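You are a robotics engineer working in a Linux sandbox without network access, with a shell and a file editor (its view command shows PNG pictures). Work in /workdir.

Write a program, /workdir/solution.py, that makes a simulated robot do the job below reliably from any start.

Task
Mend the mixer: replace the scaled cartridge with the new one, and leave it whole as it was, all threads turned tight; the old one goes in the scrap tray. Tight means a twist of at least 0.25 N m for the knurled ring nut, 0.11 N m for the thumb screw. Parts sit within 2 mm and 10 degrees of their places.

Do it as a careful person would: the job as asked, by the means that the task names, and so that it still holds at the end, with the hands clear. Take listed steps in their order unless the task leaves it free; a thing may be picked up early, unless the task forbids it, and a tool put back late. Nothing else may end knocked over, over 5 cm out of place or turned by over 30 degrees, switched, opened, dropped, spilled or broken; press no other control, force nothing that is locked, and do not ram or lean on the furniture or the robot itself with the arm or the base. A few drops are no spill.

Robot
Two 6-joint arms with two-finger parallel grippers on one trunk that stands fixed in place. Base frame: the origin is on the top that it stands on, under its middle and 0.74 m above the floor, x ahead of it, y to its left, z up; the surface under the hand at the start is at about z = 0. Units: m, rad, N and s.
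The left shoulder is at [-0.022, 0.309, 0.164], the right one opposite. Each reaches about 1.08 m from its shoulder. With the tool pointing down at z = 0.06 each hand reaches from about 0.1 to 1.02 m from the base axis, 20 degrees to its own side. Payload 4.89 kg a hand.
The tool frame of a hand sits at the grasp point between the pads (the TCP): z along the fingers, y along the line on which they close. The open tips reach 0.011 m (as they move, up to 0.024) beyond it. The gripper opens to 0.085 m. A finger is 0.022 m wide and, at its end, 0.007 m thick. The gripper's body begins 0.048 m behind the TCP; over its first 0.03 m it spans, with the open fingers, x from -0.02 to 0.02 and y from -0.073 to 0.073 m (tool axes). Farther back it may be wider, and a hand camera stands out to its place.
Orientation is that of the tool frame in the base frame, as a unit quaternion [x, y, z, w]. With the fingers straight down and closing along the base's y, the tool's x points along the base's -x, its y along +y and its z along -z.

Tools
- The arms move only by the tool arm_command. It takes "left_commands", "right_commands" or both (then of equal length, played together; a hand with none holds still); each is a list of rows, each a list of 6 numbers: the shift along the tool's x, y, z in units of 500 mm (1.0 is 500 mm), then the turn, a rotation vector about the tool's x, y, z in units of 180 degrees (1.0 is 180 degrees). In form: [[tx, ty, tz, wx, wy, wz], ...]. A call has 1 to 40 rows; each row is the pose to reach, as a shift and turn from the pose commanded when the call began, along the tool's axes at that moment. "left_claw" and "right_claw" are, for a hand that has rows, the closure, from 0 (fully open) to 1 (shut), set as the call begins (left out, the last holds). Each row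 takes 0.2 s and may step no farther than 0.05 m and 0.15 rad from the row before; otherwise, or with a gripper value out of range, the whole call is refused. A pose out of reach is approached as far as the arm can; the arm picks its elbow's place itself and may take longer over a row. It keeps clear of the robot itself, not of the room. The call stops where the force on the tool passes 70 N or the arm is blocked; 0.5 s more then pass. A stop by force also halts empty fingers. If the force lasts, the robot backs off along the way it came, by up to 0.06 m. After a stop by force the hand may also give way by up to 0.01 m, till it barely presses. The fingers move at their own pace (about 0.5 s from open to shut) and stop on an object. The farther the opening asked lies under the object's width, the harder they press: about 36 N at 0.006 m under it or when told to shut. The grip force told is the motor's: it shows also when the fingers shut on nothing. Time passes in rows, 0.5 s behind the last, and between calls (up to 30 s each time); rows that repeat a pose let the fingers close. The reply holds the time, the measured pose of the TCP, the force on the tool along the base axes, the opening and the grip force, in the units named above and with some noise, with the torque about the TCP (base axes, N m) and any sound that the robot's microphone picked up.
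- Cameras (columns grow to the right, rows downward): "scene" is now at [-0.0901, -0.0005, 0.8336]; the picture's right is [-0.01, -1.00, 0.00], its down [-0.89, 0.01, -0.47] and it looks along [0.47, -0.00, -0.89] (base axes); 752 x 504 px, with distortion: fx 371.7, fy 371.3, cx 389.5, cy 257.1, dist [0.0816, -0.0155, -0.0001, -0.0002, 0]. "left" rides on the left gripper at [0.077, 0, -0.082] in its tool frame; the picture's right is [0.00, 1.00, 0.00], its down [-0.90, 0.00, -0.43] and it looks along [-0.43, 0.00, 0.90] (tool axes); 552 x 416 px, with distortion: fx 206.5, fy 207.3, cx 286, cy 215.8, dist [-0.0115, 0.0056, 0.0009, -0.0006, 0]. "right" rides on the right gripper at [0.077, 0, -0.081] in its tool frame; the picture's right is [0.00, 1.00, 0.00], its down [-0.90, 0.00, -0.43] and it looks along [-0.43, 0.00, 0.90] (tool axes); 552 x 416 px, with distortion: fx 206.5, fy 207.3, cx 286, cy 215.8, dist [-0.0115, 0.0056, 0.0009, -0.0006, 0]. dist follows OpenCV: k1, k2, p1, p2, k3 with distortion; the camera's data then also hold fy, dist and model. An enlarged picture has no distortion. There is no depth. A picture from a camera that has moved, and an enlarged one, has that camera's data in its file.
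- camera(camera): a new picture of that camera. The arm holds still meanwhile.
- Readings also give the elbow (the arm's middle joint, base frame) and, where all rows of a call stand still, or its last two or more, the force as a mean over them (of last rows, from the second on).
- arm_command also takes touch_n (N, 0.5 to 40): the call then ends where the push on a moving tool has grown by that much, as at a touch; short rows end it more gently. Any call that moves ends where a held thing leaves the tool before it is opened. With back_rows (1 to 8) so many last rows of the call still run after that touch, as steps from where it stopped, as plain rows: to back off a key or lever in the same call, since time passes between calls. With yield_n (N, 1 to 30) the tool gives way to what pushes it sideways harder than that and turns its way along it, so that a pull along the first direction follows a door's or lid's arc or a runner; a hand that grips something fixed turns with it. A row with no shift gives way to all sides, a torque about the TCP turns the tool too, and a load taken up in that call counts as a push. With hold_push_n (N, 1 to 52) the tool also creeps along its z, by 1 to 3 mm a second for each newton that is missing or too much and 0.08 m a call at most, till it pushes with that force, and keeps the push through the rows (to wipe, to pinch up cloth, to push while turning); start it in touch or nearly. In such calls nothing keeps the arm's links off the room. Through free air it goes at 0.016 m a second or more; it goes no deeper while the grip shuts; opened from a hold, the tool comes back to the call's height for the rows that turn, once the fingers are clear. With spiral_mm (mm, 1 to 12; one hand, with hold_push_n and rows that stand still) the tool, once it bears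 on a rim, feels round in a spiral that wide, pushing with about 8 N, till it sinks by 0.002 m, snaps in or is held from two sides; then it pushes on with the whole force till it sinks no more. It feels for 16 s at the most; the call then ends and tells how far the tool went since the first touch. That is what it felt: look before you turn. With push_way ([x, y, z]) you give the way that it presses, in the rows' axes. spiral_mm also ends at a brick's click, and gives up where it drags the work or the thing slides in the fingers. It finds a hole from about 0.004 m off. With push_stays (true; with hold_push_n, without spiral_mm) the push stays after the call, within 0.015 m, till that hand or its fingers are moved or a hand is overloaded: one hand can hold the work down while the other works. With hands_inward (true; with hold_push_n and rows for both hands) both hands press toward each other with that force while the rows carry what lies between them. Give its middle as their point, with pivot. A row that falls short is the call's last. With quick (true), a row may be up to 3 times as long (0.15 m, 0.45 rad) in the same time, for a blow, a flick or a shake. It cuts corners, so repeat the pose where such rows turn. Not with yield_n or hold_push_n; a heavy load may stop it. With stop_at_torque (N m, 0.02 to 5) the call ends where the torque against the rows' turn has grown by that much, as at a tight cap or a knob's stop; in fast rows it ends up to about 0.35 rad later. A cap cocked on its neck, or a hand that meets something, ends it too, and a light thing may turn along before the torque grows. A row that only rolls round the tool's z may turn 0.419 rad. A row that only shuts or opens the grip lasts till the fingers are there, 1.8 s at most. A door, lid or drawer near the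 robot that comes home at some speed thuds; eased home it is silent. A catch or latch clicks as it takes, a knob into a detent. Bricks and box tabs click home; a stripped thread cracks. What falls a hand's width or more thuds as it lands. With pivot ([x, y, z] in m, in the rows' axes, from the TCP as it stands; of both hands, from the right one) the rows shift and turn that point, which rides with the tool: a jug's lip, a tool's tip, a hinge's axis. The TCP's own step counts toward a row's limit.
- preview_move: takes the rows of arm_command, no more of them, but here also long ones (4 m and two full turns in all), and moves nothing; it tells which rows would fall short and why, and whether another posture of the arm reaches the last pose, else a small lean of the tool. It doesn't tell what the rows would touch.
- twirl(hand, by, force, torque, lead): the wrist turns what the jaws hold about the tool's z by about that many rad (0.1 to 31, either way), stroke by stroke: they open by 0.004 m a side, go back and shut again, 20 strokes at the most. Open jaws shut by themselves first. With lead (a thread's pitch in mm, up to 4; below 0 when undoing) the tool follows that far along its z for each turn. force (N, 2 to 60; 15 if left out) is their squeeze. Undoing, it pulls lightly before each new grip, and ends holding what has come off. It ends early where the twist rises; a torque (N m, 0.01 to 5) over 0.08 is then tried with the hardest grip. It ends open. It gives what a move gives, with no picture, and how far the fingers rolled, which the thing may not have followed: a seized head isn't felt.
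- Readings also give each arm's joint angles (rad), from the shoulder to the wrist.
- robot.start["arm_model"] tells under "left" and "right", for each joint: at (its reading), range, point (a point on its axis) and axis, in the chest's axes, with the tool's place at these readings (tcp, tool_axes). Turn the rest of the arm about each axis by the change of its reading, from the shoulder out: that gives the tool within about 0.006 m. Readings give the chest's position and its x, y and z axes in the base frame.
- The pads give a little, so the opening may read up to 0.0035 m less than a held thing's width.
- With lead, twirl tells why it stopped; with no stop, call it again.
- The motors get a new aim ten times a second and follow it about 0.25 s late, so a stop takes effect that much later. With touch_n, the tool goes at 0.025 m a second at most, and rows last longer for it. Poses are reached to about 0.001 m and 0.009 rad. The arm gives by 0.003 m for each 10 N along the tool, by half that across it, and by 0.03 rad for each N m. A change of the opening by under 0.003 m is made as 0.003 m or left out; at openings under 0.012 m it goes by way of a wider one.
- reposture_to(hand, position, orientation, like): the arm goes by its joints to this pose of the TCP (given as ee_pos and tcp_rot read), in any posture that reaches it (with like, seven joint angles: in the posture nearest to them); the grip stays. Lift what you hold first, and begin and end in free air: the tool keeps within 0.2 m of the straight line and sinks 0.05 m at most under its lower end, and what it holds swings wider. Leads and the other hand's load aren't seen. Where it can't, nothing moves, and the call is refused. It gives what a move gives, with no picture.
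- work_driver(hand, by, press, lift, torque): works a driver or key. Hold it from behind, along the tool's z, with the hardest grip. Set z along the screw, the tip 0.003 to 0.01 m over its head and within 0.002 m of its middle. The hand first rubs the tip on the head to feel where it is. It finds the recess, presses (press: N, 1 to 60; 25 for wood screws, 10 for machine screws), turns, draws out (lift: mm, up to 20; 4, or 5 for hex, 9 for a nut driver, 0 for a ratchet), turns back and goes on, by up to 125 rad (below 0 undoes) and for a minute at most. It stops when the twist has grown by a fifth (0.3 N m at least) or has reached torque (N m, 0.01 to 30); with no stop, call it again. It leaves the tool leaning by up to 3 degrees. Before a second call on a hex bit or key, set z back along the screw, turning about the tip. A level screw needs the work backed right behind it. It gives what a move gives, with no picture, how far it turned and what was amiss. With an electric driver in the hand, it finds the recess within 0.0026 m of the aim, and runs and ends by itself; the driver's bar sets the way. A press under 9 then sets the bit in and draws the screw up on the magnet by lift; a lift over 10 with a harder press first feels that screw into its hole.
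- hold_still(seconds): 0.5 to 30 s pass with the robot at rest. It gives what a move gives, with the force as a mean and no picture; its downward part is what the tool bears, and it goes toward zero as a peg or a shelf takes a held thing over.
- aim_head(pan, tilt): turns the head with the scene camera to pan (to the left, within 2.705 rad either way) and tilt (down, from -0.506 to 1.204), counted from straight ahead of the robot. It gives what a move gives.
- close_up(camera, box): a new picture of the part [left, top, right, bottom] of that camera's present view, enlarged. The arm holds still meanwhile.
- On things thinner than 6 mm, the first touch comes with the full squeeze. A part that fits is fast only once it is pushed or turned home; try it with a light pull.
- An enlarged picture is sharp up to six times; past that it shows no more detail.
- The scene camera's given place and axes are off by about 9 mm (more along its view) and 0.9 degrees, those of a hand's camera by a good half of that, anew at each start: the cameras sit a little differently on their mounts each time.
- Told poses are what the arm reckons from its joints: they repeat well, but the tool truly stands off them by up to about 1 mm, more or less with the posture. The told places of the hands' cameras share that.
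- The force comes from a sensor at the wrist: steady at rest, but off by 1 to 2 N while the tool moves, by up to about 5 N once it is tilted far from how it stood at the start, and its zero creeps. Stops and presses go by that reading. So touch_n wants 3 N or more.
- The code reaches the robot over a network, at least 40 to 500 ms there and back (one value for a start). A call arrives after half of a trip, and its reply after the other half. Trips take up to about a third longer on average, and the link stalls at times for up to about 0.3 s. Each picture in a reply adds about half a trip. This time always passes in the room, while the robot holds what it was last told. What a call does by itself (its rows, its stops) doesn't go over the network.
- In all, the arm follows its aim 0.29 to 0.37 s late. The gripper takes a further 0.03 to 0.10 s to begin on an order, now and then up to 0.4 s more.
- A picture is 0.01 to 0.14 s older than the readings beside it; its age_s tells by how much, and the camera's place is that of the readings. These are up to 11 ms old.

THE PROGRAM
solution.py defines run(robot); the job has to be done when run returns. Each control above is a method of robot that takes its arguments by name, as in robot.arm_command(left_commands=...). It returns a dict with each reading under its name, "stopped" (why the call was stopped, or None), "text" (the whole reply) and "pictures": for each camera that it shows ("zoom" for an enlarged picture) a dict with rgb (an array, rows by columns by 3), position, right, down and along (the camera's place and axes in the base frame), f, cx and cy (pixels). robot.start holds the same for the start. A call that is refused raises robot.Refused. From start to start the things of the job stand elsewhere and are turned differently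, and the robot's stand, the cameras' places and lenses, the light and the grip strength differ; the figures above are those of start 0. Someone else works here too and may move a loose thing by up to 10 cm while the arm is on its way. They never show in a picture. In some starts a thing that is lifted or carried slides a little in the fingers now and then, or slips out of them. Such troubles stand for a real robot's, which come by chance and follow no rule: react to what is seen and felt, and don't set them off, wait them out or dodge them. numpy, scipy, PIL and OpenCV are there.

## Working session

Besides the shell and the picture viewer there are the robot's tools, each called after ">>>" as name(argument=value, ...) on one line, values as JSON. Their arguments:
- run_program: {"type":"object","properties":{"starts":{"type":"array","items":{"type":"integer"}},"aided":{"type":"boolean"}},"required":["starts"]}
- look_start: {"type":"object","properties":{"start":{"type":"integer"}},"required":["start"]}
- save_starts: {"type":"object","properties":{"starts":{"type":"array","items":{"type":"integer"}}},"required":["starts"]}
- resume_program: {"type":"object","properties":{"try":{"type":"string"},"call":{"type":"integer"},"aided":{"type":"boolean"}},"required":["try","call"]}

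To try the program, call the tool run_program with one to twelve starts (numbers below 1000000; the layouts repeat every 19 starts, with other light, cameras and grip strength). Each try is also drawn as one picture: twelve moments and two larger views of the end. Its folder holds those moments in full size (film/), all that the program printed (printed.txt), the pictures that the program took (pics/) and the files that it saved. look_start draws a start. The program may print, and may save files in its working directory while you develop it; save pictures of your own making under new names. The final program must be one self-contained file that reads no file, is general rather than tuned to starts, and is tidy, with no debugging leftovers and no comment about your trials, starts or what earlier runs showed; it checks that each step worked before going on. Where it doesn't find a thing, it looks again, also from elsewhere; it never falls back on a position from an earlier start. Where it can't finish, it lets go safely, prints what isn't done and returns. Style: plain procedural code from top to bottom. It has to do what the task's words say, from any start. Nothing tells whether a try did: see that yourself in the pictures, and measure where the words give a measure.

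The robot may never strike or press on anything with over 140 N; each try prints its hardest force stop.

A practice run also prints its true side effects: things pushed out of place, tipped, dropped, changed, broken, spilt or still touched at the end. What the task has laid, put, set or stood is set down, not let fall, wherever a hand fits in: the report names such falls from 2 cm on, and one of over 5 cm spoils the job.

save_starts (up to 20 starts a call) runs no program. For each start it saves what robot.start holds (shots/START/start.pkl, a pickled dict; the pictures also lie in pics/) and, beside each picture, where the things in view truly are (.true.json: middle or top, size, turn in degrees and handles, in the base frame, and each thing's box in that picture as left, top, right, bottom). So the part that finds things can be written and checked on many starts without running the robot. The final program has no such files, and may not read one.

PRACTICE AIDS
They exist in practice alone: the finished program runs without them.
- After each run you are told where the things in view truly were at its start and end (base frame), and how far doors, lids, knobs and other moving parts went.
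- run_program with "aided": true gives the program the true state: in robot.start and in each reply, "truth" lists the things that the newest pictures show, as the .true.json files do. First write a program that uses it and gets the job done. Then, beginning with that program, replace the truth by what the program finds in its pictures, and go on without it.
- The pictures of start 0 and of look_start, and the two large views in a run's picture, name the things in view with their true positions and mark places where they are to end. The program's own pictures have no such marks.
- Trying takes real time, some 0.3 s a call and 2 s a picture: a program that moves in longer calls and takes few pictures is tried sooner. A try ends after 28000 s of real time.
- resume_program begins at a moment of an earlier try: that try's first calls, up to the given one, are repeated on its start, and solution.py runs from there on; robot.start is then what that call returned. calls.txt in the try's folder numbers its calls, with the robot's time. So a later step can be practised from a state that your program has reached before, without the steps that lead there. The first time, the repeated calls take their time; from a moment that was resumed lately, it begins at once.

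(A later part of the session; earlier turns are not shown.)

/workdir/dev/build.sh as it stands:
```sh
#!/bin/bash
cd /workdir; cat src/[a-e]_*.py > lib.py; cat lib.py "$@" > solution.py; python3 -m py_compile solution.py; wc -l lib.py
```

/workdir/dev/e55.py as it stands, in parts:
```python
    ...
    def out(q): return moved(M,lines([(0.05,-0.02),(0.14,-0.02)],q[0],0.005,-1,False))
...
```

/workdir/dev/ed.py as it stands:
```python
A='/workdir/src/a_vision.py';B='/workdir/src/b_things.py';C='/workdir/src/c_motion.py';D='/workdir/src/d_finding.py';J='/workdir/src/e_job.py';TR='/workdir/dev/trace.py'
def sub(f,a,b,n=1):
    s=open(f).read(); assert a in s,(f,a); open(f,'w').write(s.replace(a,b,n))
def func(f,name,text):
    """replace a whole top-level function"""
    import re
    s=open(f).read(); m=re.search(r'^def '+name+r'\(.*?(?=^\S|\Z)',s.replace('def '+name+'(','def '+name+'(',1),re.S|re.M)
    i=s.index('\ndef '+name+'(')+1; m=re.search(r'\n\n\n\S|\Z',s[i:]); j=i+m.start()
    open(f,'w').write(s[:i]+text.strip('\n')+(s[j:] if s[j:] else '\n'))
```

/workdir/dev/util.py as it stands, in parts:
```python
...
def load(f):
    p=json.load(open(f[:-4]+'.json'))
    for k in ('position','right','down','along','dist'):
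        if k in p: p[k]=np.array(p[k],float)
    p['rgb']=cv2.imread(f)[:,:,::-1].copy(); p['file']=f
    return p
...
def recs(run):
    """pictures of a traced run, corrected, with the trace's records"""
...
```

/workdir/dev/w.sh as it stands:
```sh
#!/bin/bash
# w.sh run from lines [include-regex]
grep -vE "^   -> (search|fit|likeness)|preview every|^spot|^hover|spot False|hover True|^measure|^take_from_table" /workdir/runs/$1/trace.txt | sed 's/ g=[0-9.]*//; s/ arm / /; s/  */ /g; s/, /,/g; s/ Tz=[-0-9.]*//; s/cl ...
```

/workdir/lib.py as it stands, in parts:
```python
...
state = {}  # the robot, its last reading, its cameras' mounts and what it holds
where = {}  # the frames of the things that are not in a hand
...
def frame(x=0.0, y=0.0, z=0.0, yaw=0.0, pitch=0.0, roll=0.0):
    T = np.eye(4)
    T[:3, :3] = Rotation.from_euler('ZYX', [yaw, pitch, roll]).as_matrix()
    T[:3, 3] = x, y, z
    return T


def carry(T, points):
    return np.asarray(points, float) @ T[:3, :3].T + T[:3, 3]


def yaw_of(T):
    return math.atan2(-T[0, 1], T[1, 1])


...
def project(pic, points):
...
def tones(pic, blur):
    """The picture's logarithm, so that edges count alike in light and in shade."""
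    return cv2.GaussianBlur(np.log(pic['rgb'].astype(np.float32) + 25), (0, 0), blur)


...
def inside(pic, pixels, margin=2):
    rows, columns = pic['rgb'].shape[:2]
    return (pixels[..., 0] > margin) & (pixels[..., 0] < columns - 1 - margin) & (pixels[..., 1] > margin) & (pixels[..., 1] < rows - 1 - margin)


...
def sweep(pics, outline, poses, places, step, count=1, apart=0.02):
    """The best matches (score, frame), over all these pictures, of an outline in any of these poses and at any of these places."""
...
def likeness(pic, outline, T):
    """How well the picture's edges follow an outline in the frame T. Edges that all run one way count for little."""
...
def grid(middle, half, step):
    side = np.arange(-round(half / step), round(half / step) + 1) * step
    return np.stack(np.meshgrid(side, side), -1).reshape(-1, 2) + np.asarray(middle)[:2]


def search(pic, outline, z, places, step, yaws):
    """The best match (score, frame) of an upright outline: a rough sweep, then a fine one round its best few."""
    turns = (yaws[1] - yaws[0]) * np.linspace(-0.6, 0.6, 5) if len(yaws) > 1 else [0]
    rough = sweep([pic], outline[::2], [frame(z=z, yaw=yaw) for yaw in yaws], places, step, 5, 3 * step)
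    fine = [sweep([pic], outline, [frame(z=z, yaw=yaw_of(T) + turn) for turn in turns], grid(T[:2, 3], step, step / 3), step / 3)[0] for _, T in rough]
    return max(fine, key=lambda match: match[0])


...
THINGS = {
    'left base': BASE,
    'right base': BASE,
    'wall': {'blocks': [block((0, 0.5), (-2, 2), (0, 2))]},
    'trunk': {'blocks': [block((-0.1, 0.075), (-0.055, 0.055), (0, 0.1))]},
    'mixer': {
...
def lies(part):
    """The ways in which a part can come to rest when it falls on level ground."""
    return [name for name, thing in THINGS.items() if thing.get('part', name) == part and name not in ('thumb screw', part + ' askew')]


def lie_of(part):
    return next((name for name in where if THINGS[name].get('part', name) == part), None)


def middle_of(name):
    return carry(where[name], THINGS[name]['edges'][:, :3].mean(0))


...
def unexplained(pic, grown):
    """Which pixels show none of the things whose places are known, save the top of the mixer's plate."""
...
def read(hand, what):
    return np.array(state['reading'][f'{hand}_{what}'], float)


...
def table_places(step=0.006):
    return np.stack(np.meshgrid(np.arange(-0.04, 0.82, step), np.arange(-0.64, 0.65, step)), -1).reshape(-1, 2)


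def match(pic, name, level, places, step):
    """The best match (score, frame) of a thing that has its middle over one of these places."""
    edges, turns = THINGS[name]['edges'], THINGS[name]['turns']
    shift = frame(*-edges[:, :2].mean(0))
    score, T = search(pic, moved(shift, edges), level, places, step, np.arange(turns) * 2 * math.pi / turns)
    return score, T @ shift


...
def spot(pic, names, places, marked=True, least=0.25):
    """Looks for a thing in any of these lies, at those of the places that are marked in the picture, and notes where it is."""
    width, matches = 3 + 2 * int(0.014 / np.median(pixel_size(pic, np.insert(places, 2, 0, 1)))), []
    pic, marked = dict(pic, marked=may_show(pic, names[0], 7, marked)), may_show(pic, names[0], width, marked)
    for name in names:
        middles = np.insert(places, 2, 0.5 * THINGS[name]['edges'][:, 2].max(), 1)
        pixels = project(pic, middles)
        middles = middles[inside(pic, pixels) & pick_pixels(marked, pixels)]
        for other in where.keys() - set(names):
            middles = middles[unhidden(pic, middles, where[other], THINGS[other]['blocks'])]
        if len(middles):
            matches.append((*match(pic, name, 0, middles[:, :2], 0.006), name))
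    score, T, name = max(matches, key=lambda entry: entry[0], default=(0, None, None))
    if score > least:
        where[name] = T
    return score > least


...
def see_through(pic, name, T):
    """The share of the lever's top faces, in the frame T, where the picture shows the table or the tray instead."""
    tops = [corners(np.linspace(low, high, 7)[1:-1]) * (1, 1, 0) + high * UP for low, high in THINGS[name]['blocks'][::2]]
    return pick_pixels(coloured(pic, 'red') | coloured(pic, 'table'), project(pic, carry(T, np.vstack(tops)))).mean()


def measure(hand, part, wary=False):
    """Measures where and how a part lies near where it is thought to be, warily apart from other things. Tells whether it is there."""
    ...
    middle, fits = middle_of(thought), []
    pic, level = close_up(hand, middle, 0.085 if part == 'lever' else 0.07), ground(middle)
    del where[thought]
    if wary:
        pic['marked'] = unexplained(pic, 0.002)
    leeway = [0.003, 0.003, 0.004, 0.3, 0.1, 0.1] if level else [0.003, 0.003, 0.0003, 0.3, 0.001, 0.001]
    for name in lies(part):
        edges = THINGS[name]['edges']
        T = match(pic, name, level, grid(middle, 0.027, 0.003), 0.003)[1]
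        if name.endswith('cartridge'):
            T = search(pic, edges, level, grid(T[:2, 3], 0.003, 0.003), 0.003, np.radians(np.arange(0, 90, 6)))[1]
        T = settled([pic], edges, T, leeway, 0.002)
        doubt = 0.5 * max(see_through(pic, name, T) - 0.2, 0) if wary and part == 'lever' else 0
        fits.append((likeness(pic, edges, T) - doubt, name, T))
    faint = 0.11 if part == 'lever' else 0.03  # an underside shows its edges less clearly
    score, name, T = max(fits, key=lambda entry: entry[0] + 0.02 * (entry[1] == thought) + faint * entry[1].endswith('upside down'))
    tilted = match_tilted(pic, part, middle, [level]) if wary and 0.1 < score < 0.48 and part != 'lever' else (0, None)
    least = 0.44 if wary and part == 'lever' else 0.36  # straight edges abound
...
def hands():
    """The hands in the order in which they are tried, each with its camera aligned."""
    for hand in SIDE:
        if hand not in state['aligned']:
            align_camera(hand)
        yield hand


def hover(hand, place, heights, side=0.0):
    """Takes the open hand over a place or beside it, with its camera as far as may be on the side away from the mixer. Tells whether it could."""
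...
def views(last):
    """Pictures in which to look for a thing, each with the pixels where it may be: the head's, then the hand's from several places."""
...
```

```bash
cd /workdir; cat > dev/e62.py <<'EOF'
import sys,time,re; sys.path.insert(0,'/workdir/dev')
from util import *
import lib; from lib import *
from multiprocessing import Pool
def one(d):
    run=d.split('/')[-1]
    D=pickle.load(open(d+'/data.pkl','rb'))
    if not any(r['caller']==('seek','lever') for r in D): return []
    R=recs(run); out=[]; seen=set()
    for r in R:
        t=r['true'].get('mixer lever')
        if r['caller']!=('seek','lever') or not t or t['centre'][2]>0.08: continue
        key=(r['camera'],tuple(np.round(t['centre'],2)),tuple(np.round(r['pic']['position'],1)))
        if key in seen or sum(k[1]==key[1] for k in seen)>2: continue
        pic=r['pic']; px=project(pic,t['centre'])
        if not inside(pic,px) or (r['camera']!='scene' and px[1]>0.57*416): continue
        seen.add(key)
        where.clear(); where.update({k:v.copy() for k,v in r['where'].items() if k in THINGS})
        marked=abs(tones(pic, 1.0) - tones(R[0]['pic'], 1.0)).max(2) > 0.15 if r['camera']=='scene' else (np.arange(len(pic['rgb'])) < 0.57 * len(pic['rgb']))[:, None]
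        marked=marked&unexplained(pic,0.008)
        M=[]; _m=match
        def mm(p,name,*a):
            s,T=_m(p,name,*a); M.append((s,likeness(p,THINGS[name]['edges'],T),see_through(p,name,T),math.dist(carry(T,THINGS[name]['edges'][:,:3].mean(0))[:2],t['centre'][:2]),name)); return s,T
        lib.match=mm; spot(pic,lies('lever'),table_places(),marked,0.15); lib.match=_m
        out.append((run,r['n'],r['camera'],t.get('tilt'),M))
    return out
ds=sorted(glob.glob('/workdir/runs/049*')+glob.glob('/workdir/runs/05[0345]*')); al=[]
with Pool(2) as p:
    for o in p.imap(one,ds): al+=o
pickle.dump(al,open('/workdir/dev/spots.pkl','wb'))
EOF
time python3 dev/e62.py; cat > dev/e63.py <<'EOF'
import pickle,numpy as np
al=[a for a in pickle.load(open('/workdir/dev/spots.pkl','rb')) if a[4]]
K={'raw':lambda m:m[0],'lik':lambda m:m[1],'lik-see':lambda m:m[1]-0.5*max(m[2]-.2,0),'raw-see':lambda m:m[0]-0.5*max(m[2]-.2,0),'mean':lambda m:(m[0]+m[1])/2-0.5*max(m[2]-.2,0),
 'old':lambda m:m[0]-(m[4] in('lever on end','lever on its left','lever on its right'))*0.15}
for cam in('scene','left'):
    A=[a for a in al if a[2]==cam]
    print(cam,len(A),'any',sum(min(m[3] for m in a[4])<0.03 for a in A),{k:sum(max(a[4],key=f)[3]<0.03 for a in A) for k,f in K.items()})
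for a in al:
    b=max(a[4],key=K['raw']); c=max(a[4],key=K['lik-see'])
    if b[3]>0.03 or c[3]>0.03 or c[1]<0.2: print(a[:4],'raw',b[4][6:],np.round(b[:4],2),'| lik',c[4][6:],np.round(c[:4],2))
EOF
python3 dev/e63.py
```

```text
multiprocessing.pool.RemoteTraceback: 
"""
Traceback (most recent call last):
  File "/workdir/dev/e62.py", line 19, in one
    marked=abs(tones(pic, 1.0) - tones(R[0]['pic'], 1.0)).max(2) > 0.15 if r['camera']=='scene' else (np.arange(len(pic['rgb'])) < 0.57 * len(pic['rgb']))[:, None]
               ~~~~~~~~~~~~~~~~^~~~~~~~~~~~~~~~~~~~~~~~~
ValueError: operands could not be broadcast together with shapes (417,552,3) (504,752,3) 
"""

The above exception was the direct cause of the following exception:

Traceback (most recent call last):
  File "/workdir/dev/e62.py", line 29, in <module>
    for o in p.imap(one,ds): al+=o
             ~~~~~~^^^^^^^^
ValueError: operands could not be broadcast together with shapes (417,552,3) (504,752,3) 

real	1m3.132s
user	1m59.923s
sys	0m3.549s
Traceback (most recent call last):
  File "/workdir/dev/e63.py", line 2, in <module>
    al=[a for a in pickle.load(open('/workdir/dev/spots.pkl','rb')) if a[4]]
                               ~~~~^^^^^^^^^^^^^^^^^^^^^^^^^^^^^^^
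FileNotFoundError: [Errno 2] No such file or directory: '/workdir/dev/spots.pkl'
```

```bash
cd /workdir; sed -i "s/        pic=r\['pic'\]; px=/        if r['camera'] not in r['raw']['file']: print('mismatch',run,r['n'],r['raw']['file']); continue\n        pic=r['pic']; px=/" dev/e62.py; time python3 dev/e62.py | head -5; python3 dev/e63.py
```

```text
mismatch 053_start176 113 /workdir/runs/053_start176/pics/101_zoom.png
mismatch 053_start176 230 /workdir/runs/053_start176/pics/1059_left.png
mismatch 053_start176 290 /workdir/runs/053_start176/pics/1092_zoom.png
mismatch 053_start176 302 /workdir/runs/053_start176/pics/1109_zoom.png
mismatch 053_start176 329 /workdir/runs/053_start176/pics/1139_zoom.png
scene 46 any 42 {'raw': 36, 'lik': 38, 'lik-see': 38, 'raw-see': 36, 'mean': 38, 'old': 38}
left 11 any 6 {'raw': 2, 'lik': 2, 'lik-see': 3, 'raw-see': 5, 'mean': 4, 'old': 2}
('053_start169', 73, 'scene', 90) raw on its right [0.37 0.42 0.38 0.01] | lik on end [0.33 0.47 0.3  0.04]
('053_start169', 132, 'scene', 90) raw on its right [ 0.41 -0.01  0.    0.62] | lik on its screw [0.21 0.09 0.06 0.64]
('053_start169', 171, 'left', 90) raw on its left [ 0.52 -0.52  0.42  0.09] | lik  [0.43 0.49 0.08 0.27]
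('053_start172', 408, 'scene', 0) raw on its right [0.45 0.22 0.66 0.34] | lik on its screw [0.41 0.48 0.   0.  ]
('053_start173', 70, 'scene', 90) raw on end [0.41 0.43 0.58 0.04] | lik on end [0.41 0.43 0.58 0.04]
('053_start173', 96, 'scene', 90) raw on end [0.44 0.5  0.4  0.04] | lik on end [0.44 0.5  0.4  0.04]
('053_start173', 121, 'scene', 90) raw on end [0.42 0.49 0.48 0.04] | lik on end [0.42 0.49 0.48 0.04]
('053_start176', 333, 'left', 0) raw on its left [0.48 0.63 0.9  0.08] | lik upside down [0.31 0.44 0.28 0.19]
('053_start176', 345, 'left', 0) raw on its left [ 0.42 -0.26  0.66  0.16] | lik on its screw [0.2  0.27 0.12 0.21]
('053_start176', 473, 'scene', 0) raw on its left [ 0.49 -0.3   0.48  0.13] | lik on its screw [0.3  0.33 0.88 0.13]
('054_start169', 133, 'scene', 180) raw on end [0.64 0.1  0.08 0.04] | lik  [0.56 0.64 0.1  0.01]
('054_start170', 175, 'scene', 0) raw on end [0.22 0.34 0.92 0.33] | lik on end [0.22 0.34 0.92 0.33]
('054_start170', 187, 'left', 0) raw on its left [0.26 0.31 0.38 0.21] | lik  [0.18 0.3  0.32 0.22]
('054_start170', 199, 'left', 0) raw on its left [ 0.54 -0.27  0.62  0.3 ] | lik upside down [0.32 0.04 0.76 0.32]
('054_start173', 72, 'scene', 90) raw on its right [0.39 0.16 0.   0.73] | lik on its left [0.38 0.18 0.   0.74]
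('054_start173', 90, 'left', 90) raw on its left [0.3  0.41 0.94 0.38] | lik on its left [0.3  0.41 0.94 0.38]
('054_start173', 194, 'left', 90) raw on end [0.27 0.43 0.82 0.06] | lik on its left [0.19 0.33 0.5  0.07]
('055_start167', 95, 'left', 117) raw on its left [ 0.36 -0.17  0.86  0.25] | lik upside down [0.19 0.14 0.24 0.03]
('055_start167', 119, 'left', 117) raw on its left [ 0.31 -0.26  1.    0.28] | lik upside down [0.24 0.29 0.26 0.02]
('055_start176', 245, 'scene', 0) raw on end [0.67 0.42 0.   0.03] | lik  [0.67 0.67 0.1  0.01]
real	1m52.893s
user	3m35.964s
sys	0m5.111s
```

```bash
cd /workdir; cat > dev/e63.py <<'EOF'
import pickle,numpy as np
al=[a for a in pickle.load(open('/workdir/dev/spots.pkl','rb')) if a[4] and a[0]!='053_start176']
K={'raw':lambda m:m[0],'lik':lambda m:m[1],'min':lambda m:min(m[:2]),'lik-end':lambda m:m[1]-0.1*('end' in m[4]),'min-end':lambda m:min(m[:2])-0.1*('end' in m[4]),'lik-see':lambda m:m[1]-0.5*max(m[2]-.2,0),'min-see':lambda m:min(m[:2])-0.5*max(m[2]-.2,0)}
for cam in('scene','left'):
  for tol in (0.03,0.045):
    A=[a for a in al if a[2]==cam]
    print(cam,tol,len(A),'any',sum(min(m[3] for m in a[4])<tol for a in A),{k:sum(max(a[4],key=f)[3]<tol for a in A) for k,f in K.items()})
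print(sorted(round(max(a[4],key=K['lik'])[0],2) for a in al if max(a[4],key=K['lik'])[3]<0.045)[:8])
EOF
python3 dev/e63.py; python3 - <<'EOF'
import sys; sys.path.insert(0,'/workdir/dev')
from util import *
print([(r['n'],r['camera'],r['caller'][0]) for r in recs('055_start167') if 60<r['n']<125 or 340<r['n']<360 or 500<r['n']<540])
EOF
dev/w.sh 055_start167 '#34[5-7] ' 28 . 170
```

```text
scene 0.03 44 any 41 {'raw': 35, 'lik': 37, 'min': 38, 'lik-end': 39, 'min-end': 37, 'lik-see': 37, 'min-see': 37}
scene 0.045 44 any 42 {'raw': 40, 'lik': 41, 'min': 42, 'lik-end': 41, 'min-end': 41, 'lik-see': 41, 'min-see': 41}
left 0.03 9 any 6 {'raw': 2, 'lik': 2, 'min': 3, 'lik-end': 2, 'min-end': 2, 'lik-see': 3, 'min-see': 4}
left 0.045 9 any 6 {'raw': 2, 'lik': 2, 'min': 3, 'lik-end': 3, 'min-end': 4, 'lik-see': 4, 'min-see': 5}
[np.float64(0.26), np.float64(0.28), np.float64(0.29), np.float64(0.33), np.float64(0.41), np.float64(0.41), np.float64(0.42), np.float64(0.44)]
 #346 t=827.7 n=21 c0.0 p=[ 51.3 8. 239.6] y=-74.6 F=[0.8,-0.5,-0.1] w=0.0852 left hand out of reach,approached as far as the arm can: row 12 (row 12: the arm would meet 
 #347 t=828.7 n=10 p=[ 51.4 7.8 239.7] y=-74.6 F=[0.6,0.0,0.1] w=0.0852 left hand out of reach,approached as far as the arm can: row 1 (row 1: the arm would meet the robo
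 SETBACK in hover the left hand cannot reach where it should go
 SETBACK in seek the left hand cannot reach where it should go
 #348 t=829.9 n=2 c0.0 p=[ 51.4 7.8 239.7] y=-74.6 F=[0.5,-0.2,-0.2] w=0.0852 
 #350 t=831.4 n=3 p=[ 51.3 8.2 269.7] y=-74.6 F=[0.3,0.1,-0.2] w=0.0852 
STEP take off the shroud
take_from_mixer shroud
 #351 t=835.0 n=13 c0.106 p=[ 295.5 -129.3 214.2] y=-56.1 F=[0.4,0.3,0.1] w=0.0763 
 #352 t=837.9 T4 n=11 p=[ 294.4 -130.2 174.5] y=-56.6 F=[-0.1,0.3,0.3] w=0.0763 
 #353 t=839.9 n=2 c1.0 p=[ 294.9 -130. 174.9] y=-56.6 F=[0.4,0.3,0.4] w=0.0568 
 #354 t=841.5 T40 n=4 p=[ 294.2 -130.1 186.7] y=-56.6 F=[0.5,-0.3,-0.6] w=0.0568 heard: pop
 #355 t=843.3 n=5 p=[ 293.8 -130.1 236.5] y=-56.6 F=[0.4,0.0,-0.5] w=0.0568 
 #356 camera scene shroud:[ 294 -130 222]y-90t0
 -> spot True scrap tray <[310.7 160. 0. ] yaw -90.0 tilt 0.0>
 -> spot True new cartridge <[358.1 -40.6 0. ] yaw -0.0 tilt 0.0>
free_place left
 -> free_place <[ 140. -140. 0.] yaw 168.3 tilt 0.0> 
set_down left
 #359 t=849.5 n=16 p=[ 140.9 -139.6 69.5] y=21.8 F=[0.2,-0.1,0.1] w=0.0568 
 #360 close_up left shroud:[ 141 -139 55]y-12t0
 -> measure_in_hand None <[ 0.4 -0.1 24.9] yaw -146.4 tilt 0.3> world <[ 140.6 -139.8 44.6] yaw 168.2 tilt 0.2>
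 #361 t=854.1 T4 n=18 p=[ 140.5 -140. 25. ] y=22.3 F=[0.4,-0.2,1.1] w=0.0568 row 17: TOUCH 
 #362 t=855.5 n=2 c0.106 p=[ 140.5 -140. 25. ] y=22.3 F=[0.5,0.2,0.3] w=0.076 
 #363 t=857.0 n=4 p=[ 140.4 -139.7 69.8] y=22.3 F=[0.1,0.1,-0.6] w=0.076 
STEP take off the ring nut
take_from_mixer ring nut
unscrew ring nutTraceback (most recent call last):
  File "<stdin>", line 3, in <module>
TypeError: 'NoneType' object is not subscriptable
```

```bash
cd /workdir; cat > dev/p.py <<'EOF'
import sys; sys.path.insert(0,'/workdir/dev')
from ed import *
sub(D,"""    score, T, name = max(matches, key=lambda entry: entry[0], default=(0, None, None))
""","""    score, T, name = max(matches, key=lambda entry: min(entry[0], likeness(pic, THINGS[entry[2]]['edges'], entry[1])), default=(0, None, None))
""")
sub(D,"""        T = match(pic, name, level, grid(middle, 0.027, 0.003), 0.003)[1]
""","""        T = match(pic, name, level, grid(middle, 0.042 if wary and part == 'lever' else 0.027, 0.003), 0.003)[1]
""")
func(D,'seek','''
def confirm(part):
    """Tells whether a part that was spotted from afar is seen there from close by. If not, that place is forgotten."""
    name = lie_of(part)
    middle, T = middle_of(name), where.pop(name)
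    for hand in hands():
        if hover(hand, middle, [z for z in (0.16, 0.2, 0.24, 0.28) if z > middle[2] + 0.11]):
            where[name] = T
            return measure(hand, part, True)
    return False


def seek(part):
    """Looks for a loose thing from afar, and then from close by at whatever may be it. Tells whether it was found."""
    places = table_places()
    for pic, marked in views(state['lost'].get(part, where['mixer'][:3, 3])):
        marked = marked & unexplained(pic, 0.008)
        for _ in range(3):
            if not spot(pic, lies(part), places, marked, 0.15):
                break
            places = places[np.linalg.norm(places - middle_of(lie_of(part))[:2], axis=1) > 0.02]
            if part == 'scrap tray' or confirm(part):
                return True
    return False
''')
EOF
python3 dev/p.py; dev/build.sh; awk 'length>150{print FILENAME": "FNR": "length}' lib.py; python3 -m pyflakes lib.py 2>&1 | head; sed -i 's/^jobs\[.053_start169.\]+=.*$//; s/and e\[0\]\[:3\]==.053.\]/and e[0][:3] in ("053","050") and e[0]!="053_start176"]/' dev/e57.py; time python3 dev/e57.py | cut -c1-150
```

```text
1698 lib.py
lib.py: 224: 151
python3.13: No module named pyflakes
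['lever', 'lever on end', 'lever upside down', 'lever on its screw', 'lever on its left', 'lever on its right']
050_start147 68 old lever upside down 0.54 | lever upside down [0.54 0.44 0.53 0.47 0.35 0.33] d=0 180
050_start147 287 old lever upside down 0.62 | lever upside down [0.62 0.44 0.52 0.47 0.33 0.36] d=0 180
050_start147 302 old lever upside down 0.60 | lever upside down [0.6  0.46 0.56 0.49 0.34 0.35] d=2 180
050_start147 317 old lever upside down 0.59 | lever upside down [0.59 0.43 0.54 0.49 0.38 0.35] d=2 180
050_start151 312 old lever 0.67 | lever [ 0.67  0.25  0.34  0.35 -0.18  0.29] d=1 0
050_start163 299 old lever upside down 0.71 | lever upside down [0.61 0.47 0.71 0.48 0.36 0.42] d=2 180
050_start163 310 old lever upside down 0.59 | lever upside down [0.53 0.38 0.59 0.49 0.31 0.35] d=1 180
050_start166 235 old lever 0.63 | lever [0.63 0.36 0.41 0.43 0.21 0.43] d=1 0
053_start169 76 old lever on its right 0.45 | lever on its right [0.33 0.55 0.23 0.18 0.22 0.7 ] d=2 90
053_start169 177 old lever on its right 0.45 | None [0.25 0.13 0.09 0.08 0.22 0.06] d=-1 90
053_start169 195 old None 0.22 | None [ 0.24  0.38  0.19  0.2  -0.09  0.27] d=-1 90
053_start169 222 old None 0.28 | None [ 0.16 -0.06  0.17  0.22  0.19  0.09] d=-1 90
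053_start169 238 old lever on its right 0.40 | None [0.25 0.22 0.13 0.02 0.12 0.25] d=-1 90
053_start170 76 old lever 0.70 | lever [ 0.7   0.35  0.34  0.37  0.44 -0.17] d=1 0
053_start170 101 old lever 0.70 | lever [ 0.7   0.22  0.35  0.3  -0.05  0.09] d=1 0
053_start170 158 old lever on its left 0.43 | None [ 0.38 -0.34  0.27  0.24  0.13 -0.04] d=-1 71
053_start170 175 old lever on its left 0.45 | None [0.44 0.26 0.3  0.25 0.1  0.09] d=-1 71
053_start170 195 old lever on its left 0.40 | None [0.39 0.24 0.28 0.25 0.05 0.09] d=-1 71
053_start170 219 old lever 0.42 | None [ 0.42  0.31  0.32  0.3   0.32 -0.18] d=-1 71
053_start170 241 old lever 0.40 | None [ 0.41 -0.03  0.25  0.25  0.2   0.04] d=-1 71
053_start170 255 old lever 0.41 | None [0.41 0.26 0.25 0.26 0.34 0.1 ] d=-1 71
053_start170 270 old lever on its left 0.38 | None [ 0.39  0.26  0.26  0.26  0.17 -0.08] d=-1 71
053_start170 290 old lever on its left 0.47 | None [0.4  0.25 0.28 0.26 0.2  0.12] d=-1 71
053_start170 316 old lever 0.43 | None [ 0.43 -0.13  0.27  0.26  0.23  0.08] d=-1 71
053_start170 344 old lever 0.38 | None [0.39 0.26 0.24 0.25 0.12 0.16] d=-1 71
053_start170 364 old lever 0.46 | None [0.44 0.27 0.32 0.29 0.03 0.35] d=-1 71
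053_start172 75 old lever 0.72 | lever [0.72 0.49 0.3  0.24 0.37 0.08] d=0 0
053_start172 92 old lever upside down 0.71 | lever upside down [0.52 0.49 0.71 0.47 0.38 0.42] d=2 180
053_start172 118 old lever upside down 0.70 | lever upside down [0.61 0.5  0.7  0.47 0.36 0.47] d=2 180
053_start172 163 old lever upside down 0.69 | lever upside down [0.46 0.3  0.69 0.5  0.34 0.06] d=1 180
053_start172 199 old lever upside down 0.70 | lever upside down [0.61 0.29 0.7  0.63 0.39 0.18] d=1 174
053_start172 352 old None 0.38 | None [0.38 0.16 0.3  0.27 0.12 0.17] d=-1 9
053_start172 355 old lever on its left 0.45 | None [0.16 0.09 0.27 0.26 0.02 0.24] d=-1 9
053_start172 367 old lever 0.56 | lever [ 0.56 -0.09  0.33  0.27 -0.26 -0.12] d=4 8
053_start172 411 old lever 0.70 | lever [0.7  0.44 0.42 0.33 0.09 0.39] d=0 0
053_start173 73 old lever on its right 0.47 | lever on its right [0.48 0.58 0.32 0.31 0.29 0.71] d=0 90
053_start173 103 old None 0.33 | lever on its right [0.02 0.44 0.31 0.25 0.39 0.69] d=3 90
053_start173 110 old lever on its right 0.40 | lever on its right [0.37 0.44 0.33 0.01 0.06 0.65] d=1 90
053_start173 124 old lever on its right 0.50 | lever on its right [ 0.13 -0.14  0.32  0.06  0.48  0.61] d=3 90
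053_start173 146 old lever on its right 0.41 | lever on its right [0.17 0.03 0.3  0.12 0.42 0.67] d=3 90
053_start173 168 old lever on its right 0.51 | lever on its right [ 0.2  -0.13  0.32  0.11  0.13  0.58] d=3 90
053_start173 190 old None 0.33 | lever on its right [ 0.18 -0.13  0.33  0.05  0.41  0.7 ] d=3 90
053_start173 193 old lever on its right 0.41 | lever on end [ 0.35  0.54  0.07  0.13  0.39 -0.19] d=39 90
053_start173 222 old lever on its right 0.46 | lever on its right [0.17 0.43 0.36 0.1  0.24 0.48] d=2 90
053_start173 244 old lever on its right 0.39 | lever on its right [0.19 0.14 0.34 0.12 0.21 0.51] d=2 90
real	1m59.404s
user	3m7.645s
sys	0m4.421s
```

```bash
cd /workdir; cat > dev/p.py <<'EOF'
import sys; sys.path.insert(0,'/workdir/dev')
from ed import *
sub(A,"""    fine = [sweep([pic], outline, [frame(z=z, yaw=yaw_of(T) + turn) for turn in turns], grid(T[:2, 3], step, step / 3), step / 3)[0] for _, T in rough]
""","""    fine = [sweep([pic], outline, [frame(z=z, yaw=yaw_of(T) + turn) for turn in turns], grid(T[:2, 3], step, step / 3), step / 3)[0]
            for _, T in rough]
""")
EOF
python3 dev/p.py; dev/build.sh; awk 'length>150{print FILENAME": "FNR": "length}' lib.py; python3 - <<'EOF'
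import ast,re,collections
s=open('/workdir/solution.py').read(); t=ast.parse(s)
names=collections.Counter(n.id for n in ast.walk(t) if isinstance(n,ast.Name) and isinstance(n.ctx,ast.Load))
for n in t.body:
    for d in ([n.name] if isinstance(n,(ast.FunctionDef,ast.ClassDef)) else [x.id for x in ast.walk(n) if isinstance(x,ast.Name) and isinstance(x.ctx,ast.Store)] if isinstance(n,ast.Assign) else []):
        if not names[d]: print('unused',d)
for f in ast.walk(t):
    if isinstance(f,ast.FunctionDef):
        L={n.id for n in ast.walk(f) if isinstance(n,ast.Name) and isinstance(n.ctx,ast.Load)}
        S={n.id for n in ast.walk(f) if isinstance(n,ast.Name) and isinstance(n.ctx,ast.Store)}|{a.arg for a in f.args.args}
        if S-L-{'_'}: print(f.name,S-L-{'_'})
import builtins
G={n.id for n in ast.walk(t) if isinstance(n,ast.Name) and isinstance(n.ctx,ast.Store)}|{n.name for n in ast.walk(t) if isinstance(n,(ast.FunctionDef,ast.ClassDef,ast.ExceptHandler))}|{a.arg for a in ast.walk(t) if isinstance(a,ast.arg)}|{(a.asname or a.name) for a in ast.walk(t) if isinstance(a,ast.alias)}|set(dir(builtins))
print('undefined',set(names)-G)
EOF
cmp lib.py solution.py; cp -r src dev/src_056; cp solution.py dev/solution_056.py
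```

```text
1699 lib.py
unused run
undefined set()
```

>>> run_program(starts=[179,180,181,182,183,184,185,186,187,188,189,190])

```text
start 179: the program ran to its end; ended at 552 s after 246 calls; force stops 0; side effects: none; picture: runs/056_start179/film.png
truly, at the start (base frame, m): new cartridge middle [0.201, -0.241, 0.042], turned 89.0 degrees; mixer lever middle [0.295, -0.041, 0.188], turned -90.0 degrees; chrome shroud middle [0.295, -0.08, 0.161], turned -90.0 degrees; thumb screw middle [0.295, -0.08, 0.199], turned -90.0 degrees; scrap top [0.31, 0.21, 0.004], turned -90.0 degrees; leaflet middle [0.523, -0.154, 0.133], turned -89.0 degrees; scrap tray middle [0.31, 0.21, 0.016], turned -90.0 degrees
truly, at the end (base frame, m): mixer lever middle [0.296, -0.04, 0.187], turned -91.0 degrees; knurled ring nut middle [0.295, -0.08, 0.158], turned 127.0 degrees; chrome shroud middle [0.295, -0.08, 0.161], turned 140.0 degrees; thumb screw middle [0.295, -0.08, 0.199], turned 46.0 degrees; scaled cartridge middle [0.312, 0.211, 0.046], turned 35.0 degrees; scrap top [0.31, 0.21, 0.004], turned -90.0 degrees
The mixer is mended.

start 180: the program ran to its end; ended at 624 s after 252 calls; force stops 0; side effects: none; picture: runs/056_start180/film.png
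truly, at the start (base frame, m): new cartridge middle [0.436, -0.289, 0.042], turned -174.0 degrees; mixer lever middle [0.295, -0.14, 0.188], turned -90.0 degrees; chrome shroud middle [0.295, -0.18, 0.161], turned -90.0 degrees; thumb screw middle [0.295, -0.18, 0.199], turned -90.0 degrees; scrap top [0.31, 0.11, 0.004], turned -90.0 degrees; leaflet middle [0.552, -0.025, 0.133], turned -106.0 degrees
truly, at the end (base frame, m): mixer lever middle [0.294, -0.14, 0.187], turned -89.0 degrees; knurled ring nut middle [0.295, -0.18, 0.158], turned 141.0 degrees; chrome shroud middle [0.295, -0.18, 0.161], turned 66.0 degrees; thumb screw middle [0.295, -0.18, 0.199], turned 47.0 degrees; scaled cartridge middle [0.31, 0.11, 0.046], turned 25.0 degrees; scrap top [0.31, 0.11, 0.004], turned -90.0 degrees
The mixer is mended.

start 181: the program ran to its end; ended at 619 s after 245 calls; force stops 0; side effects: none; picture: runs/056_start181/film.png
truly, at the start (base frame, m): new cartridge middle [0.213, -0.364, 0.042], turned 124.0 degrees; mixer lever middle [0.195, -0.091, 0.188], turned -90.0 degrees; chrome shroud middle [0.195, -0.13, 0.161], turned -90.0 degrees; thumb screw middle [0.195, -0.13, 0.199], turned -90.0 degrees; scrap top [0.21, 0.16, 0.004], turned -90.0 degrees; leaflet middle [0.483, -0.193, 0.133], turned -78.0 degrees
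truly, at the end (base frame, m): mixer lever middle [0.196, -0.09, 0.187], turned -91.0 degrees; knurled ring nut middle [0.195, -0.13, 0.158], turned 21.0 degrees; chrome shroud middle [0.195, -0.13, 0.161], turned -175.0 degrees; thumb screw middle [0.195, -0.13, 0.199], turned 47.0 degrees; scaled cartridge middle [0.21, 0.16, 0.046], turned -61.0 degrees; scrap top [0.21, 0.16, 0.004], turned -90.0 degrees
The mixer is mended.

start 182: the program ran to its end; ended at 561 s after 243 calls; force stops 0; side effects: none; picture: runs/056_start182/film.png
truly, at the start (base frame, m): new cartridge middle [0.15, -0.153, 0.042], turned -18.0 degrees; mixer lever middle [0.245, 0.059, 0.188], turned -90.0 degrees; chrome shroud middle [0.245, 0.02, 0.161], turned -90.0 degrees; thumb screw middle [0.245, 0.02, 0.199], turned -90.0 degrees; scrap top [0.26, 0.31, 0.004], turned -90.0 degrees; leaflet middle [0.493, 0.012, 0.133], turned -83.0 degrees
truly, at the end (base frame, m): mixer lever middle [0.245, 0.06, 0.187], turned -90.0 degrees; knurled ring nut middle [0.245, 0.02, 0.158], turned 106.0 degrees; chrome shroud middle [0.245, 0.02, 0.161], turned -126.0 degrees; thumb screw middle [0.245, 0.02, 0.199], turned 49.0 degrees; scaled cartridge middle [0.26, 0.295, 0.046], turned 53.0 degrees; scrap top [0.26, 0.31, 0.004], turned -90.0 degrees
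The mixer is mended.

start 183: the program ran to its end; ended at 638 s after 241 calls; force stops 0; side effects: none; picture: runs/056_start183/film.png
truly, at the start (base frame, m): new cartridge middle [0.214, -0.257, 0.042], turned -167.0 degrees; mixer lever middle [0.245, -0.09, 0.188], turned -90.0 degrees; chrome shroud middle [0.245, -0.13, 0.161], turned -90.0 degrees; thumb screw middle [0.245, -0.13, 0.199], turned -90.0 degrees; scrap top [0.26, 0.16, 0.004], turned -90.0 degrees; leaflet middle [0.471, -0.015, 0.133], turned -91.0 degrees
truly, at the end (base frame, m): new cartridge middle [0.245, -0.13, 0.153], turned -90.0 degrees; mixer lever middle [0.245, -0.09, 0.187], turned -90.0 degrees; knurled ring nut middle [0.245, -0.13, 0.158], turned 138.0 degrees; chrome shroud middle [0.245, -0.13, 0.161], turned 151.0 degrees; thumb screw middle [0.245, -0.13, 0.199], turned 42.0 degrees; scaled cartridge middle [0.26, 0.159, 0.046], turned 30.0 degrees; scrap top [0.26, 0.16, 0.004], turned -90.0 degrees
The mixer is mended.

start 184: the program ran to its end; ended at 536 s after 238 calls; force stops 0; side effects: none; picture: runs/056_start184/film.png
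truly, at the start (base frame, m): new cartridge middle [0.117, -0.271, 0.042], turned 18.0 degrees; mixer lever middle [0.245, -0.04, 0.188], turned -90.0 degrees; chrome shroud middle [0.245, -0.08, 0.161], turned -90.0 degrees; thumb screw middle [0.245, -0.08, 0.199], turned -90.0 degrees; scrap top [0.26, 0.21, 0.004], turned -90.0 degrees; leaflet middle [0.447, -0.061, 0.133], turned -89.0 degrees
truly, at the end (base frame, m): mixer lever middle [0.244, -0.04, 0.187], turned -89.0 degrees; knurled ring nut middle [0.245, -0.08, 0.158], turned -136.0 degrees; chrome shroud middle [0.245, -0.08, 0.161], turned 149.0 degrees; thumb screw middle [0.245, -0.08, 0.199], turned 48.0 degrees; scaled cartridge middle [0.26, 0.209, 0.046], turned -54.0 degrees; scrap top [0.26, 0.21, 0.004], turned -90.0 degrees
The mixer is mended.

start 185: the program ran to its end; ended at 595 s after 254 calls; force stops 0; side effects: none; picture: runs/056_start185/film.png
truly, at the start (base frame, m): new cartridge middle [0.253, -0.202, 0.042], turned 160.0 degrees; mixer lever middle [0.245, -0.04, 0.188], turned -90.0 degrees; chrome shroud middle [0.245, -0.08, 0.161], turned -90.0 degrees; thumb screw middle [0.245, -0.08, 0.199], turned -90.0 degrees; scrap top [0.26, 0.21, 0.004], turned -90.0 degrees; leaflet middle [0.502, -0.066, 0.133], turned -99.0 degrees; scrap tray middle [0.26, 0.21, 0.016], turned -90.0 degrees
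truly, at the end (base frame, m): mixer lever middle [0.244, -0.04, 0.187], turned -88.0 degrees; chrome shroud middle [0.245, -0.08, 0.161], turned 171.0 degrees; thumb screw middle [0.245, -0.08, 0.199], turned 47.0 degrees; scaled cartridge middle [0.262, 0.21, 0.046], turned 36.0 degrees; scrap top [0.26, 0.21, 0.004], turned -90.0 degrees
While trying to fit the ring nut and turn it tight: the fingers did not get the ring nut.
The mixer is mended.

start 186: the program ran to its end; ended at 620 s after 248 calls; force stops 0; side effects: none; picture: runs/056_start186/film.png
truly, at the start (base frame, m): new cartridge middle [0.359, -0.043, 0.042], turned -169.0 degrees; mixer lever middle [0.295, -0.091, 0.188], turned -90.0 degrees; chrome shroud middle [0.295, -0.13, 0.161], turned -90.0 degrees; thumb screw middle [0.295, -0.13, 0.199], turned -90.0 degrees; scrap top [0.31, 0.16, 0.004], turned -90.0 degrees; leaflet middle [0.622, -0.111, 0.133], turned -106.0 degrees; scrap tray middle [0.31, 0.16, 0.016], turned -90.0 degrees
truly, at the end (base frame, m): new cartridge middle [0.295, -0.13, 0.153], turned -90.0 degrees; mixer lever middle [0.294, -0.09, 0.187], turned -90.0 degrees; knurled ring nut middle [0.295, -0.13, 0.158], turned 95.0 degrees; chrome shroud middle [0.295, -0.13, 0.161], turned 162.0 degrees; thumb screw middle [0.295, -0.13, 0.199], turned 45.0 degrees; scaled cartridge middle [0.31, 0.159, 0.046], turned 29.0 degrees; scrap top [0.31, 0.16, 0.004], turned -90.0 degrees
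The mixer is mended.

start 187: the program ran to its end; ended at 594 s after 245 calls; force stops 0; side effects: none; picture: runs/056_start187/film.png
truly, at the start (base frame, m): new cartridge middle [0.285, -0.379, 0.042], turned 178.0 degrees; mixer lever middle [0.245, -0.091, 0.188], turned -90.0 degrees; chrome shroud middle [0.245, -0.13, 0.161], turned -90.0 degrees; thumb screw middle [0.245, -0.13, 0.199], turned -90.0 degrees; scrap top [0.26, 0.16, 0.004], turned -90.0 degrees; leaflet middle [0.444, -0.179, 0.133], turned -87.0 degrees
truly, at the end (base frame, m): mixer lever middle [0.245, -0.09, 0.187], turned -90.0 degrees; knurled ring nut middle [0.245, -0.13, 0.158], turned 47.0 degrees; chrome shroud middle [0.245, -0.13, 0.161], turned 113.0 degrees; thumb screw middle [0.245, -0.13, 0.199], turned 45.0 degrees; scaled cartridge middle [0.259, 0.159, 0.046], turned 29.0 degrees; scrap top [0.26, 0.16, 0.004], turned -90.0 degrees
The mixer is mended.

start 188: the program ran to its end; ended at 603 s after 267 calls; force stops 0; side effects: none; picture: runs/056_start188/film.png
truly, at the start (base frame, m): new cartridge middle [0.152, -0.219, 0.042], turned -136.0 degrees; mixer lever middle [0.295, -0.041, 0.188], turned -90.0 degrees; chrome shroud middle [0.295, -0.08, 0.161], turned -90.0 degrees; thumb screw middle [0.295, -0.08, 0.199], turned -90.0 degrees; scrap top [0.31, 0.21, 0.004], turned -90.0 degrees; leaflet middle [0.595, -0.052, 0.133], turned -94.0 degrees; scrap tray middle [0.31, 0.21, 0.016], turned -90.0 degrees
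truly, at the end (base frame, m): mixer lever middle [0.295, -0.04, 0.187], turned -90.0 degrees; knurled ring nut middle [0.295, -0.08, 0.158], turned 77.0 degrees; chrome shroud middle [0.295, -0.08, 0.161], turned -155.0 degrees; thumb screw middle [0.295, -0.08, 0.199], turned 46.0 degrees; scaled cartridge middle [0.31, 0.211, 0.046], turned -54.0 degrees; scrap top [0.31, 0.21, 0.004], turned -90.0 degrees
The mixer is mended.

start 189: the program ran to its end; ended at 586 s after 242 calls; force stops 0; side effects: none; picture: runs/056_start189/film.png
truly, at the start (base frame, m): new cartridge middle [0.258, -0.094, 0.042], turned 93.0 degrees; mixer lever middle [0.245, 0.059, 0.188], turned -90.0 degrees; chrome shroud middle [0.245, 0.02, 0.161], turned -90.0 degrees; thumb screw middle [0.245, 0.02, 0.199], turned -90.0 degrees; scrap top [0.26, 0.31, 0.004], turned -90.0 degrees; leaflet middle [0.584, 0.166, 0.133], turned -80.0 degrees
truly, at the end (base frame, m): mixer lever middle [0.246, 0.06, 0.187], turned -91.0 degrees; chrome shroud middle [0.245, 0.02, 0.161], turned 150.0 degrees; thumb screw middle [0.245, 0.02, 0.199], turned 46.0 degrees; scaled cartridge middle [0.26, 0.295, 0.046], turned 51.0 degrees; scrap top [0.26, 0.31, 0.004], turned -90.0 degrees
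The mixer is mended.

start 190: the program ran to its end; ended at 571 s after 239 calls; force stops 0; side effects: none; picture: runs/056_start190/film.png
truly, at the start (base frame, m): new cartridge middle [0.233, -0.302, 0.042], turned -6.0 degrees; mixer lever middle [0.245, -0.09, 0.188], turned -90.0 degrees; chrome shroud middle [0.245, -0.13, 0.161], turned -90.0 degrees; thumb screw middle [0.245, -0.13, 0.199], turned -90.0 degrees; scrap top [0.26, 0.16, 0.004], turned -90.0 degrees; leaflet middle [0.519, -0.174, 0.133], turned -98.0 degrees
truly, at the end (base frame, m): new cartridge middle [0.245, -0.13, 0.153], turned -89.0 degrees; mixer lever middle [0.245, -0.09, 0.187], turned -89.0 degrees; chrome shroud middle [0.245, -0.13, 0.161], turned 164.0 degrees; thumb screw middle [0.245, -0.13, 0.199], turned 43.0 degrees; scaled cartridge middle [0.259, 0.159, 0.046], turned -60.0 degrees; scrap top [0.26, 0.16, 0.004], turned -90.0 degrees
The mixer is mended.
```

```bash
cd /workdir; cmp solution.py dev/solution_056.py && echo same; wc -l solution.py; python3 -m py_compile solution.py && echo ok; ls runs | tail -15; grep -n "open(\|np.load\|imread\|imwrite\|truth\|pickle" solution.py | head
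```

```text
same
1699 solution.py
ok
055_start172
055_start174
055_start176
056_start179
056_start180
056_start181
056_start182
056_start183
056_start184
056_start185
056_start186
056_start187
056_start188
056_start189
056_start190
```

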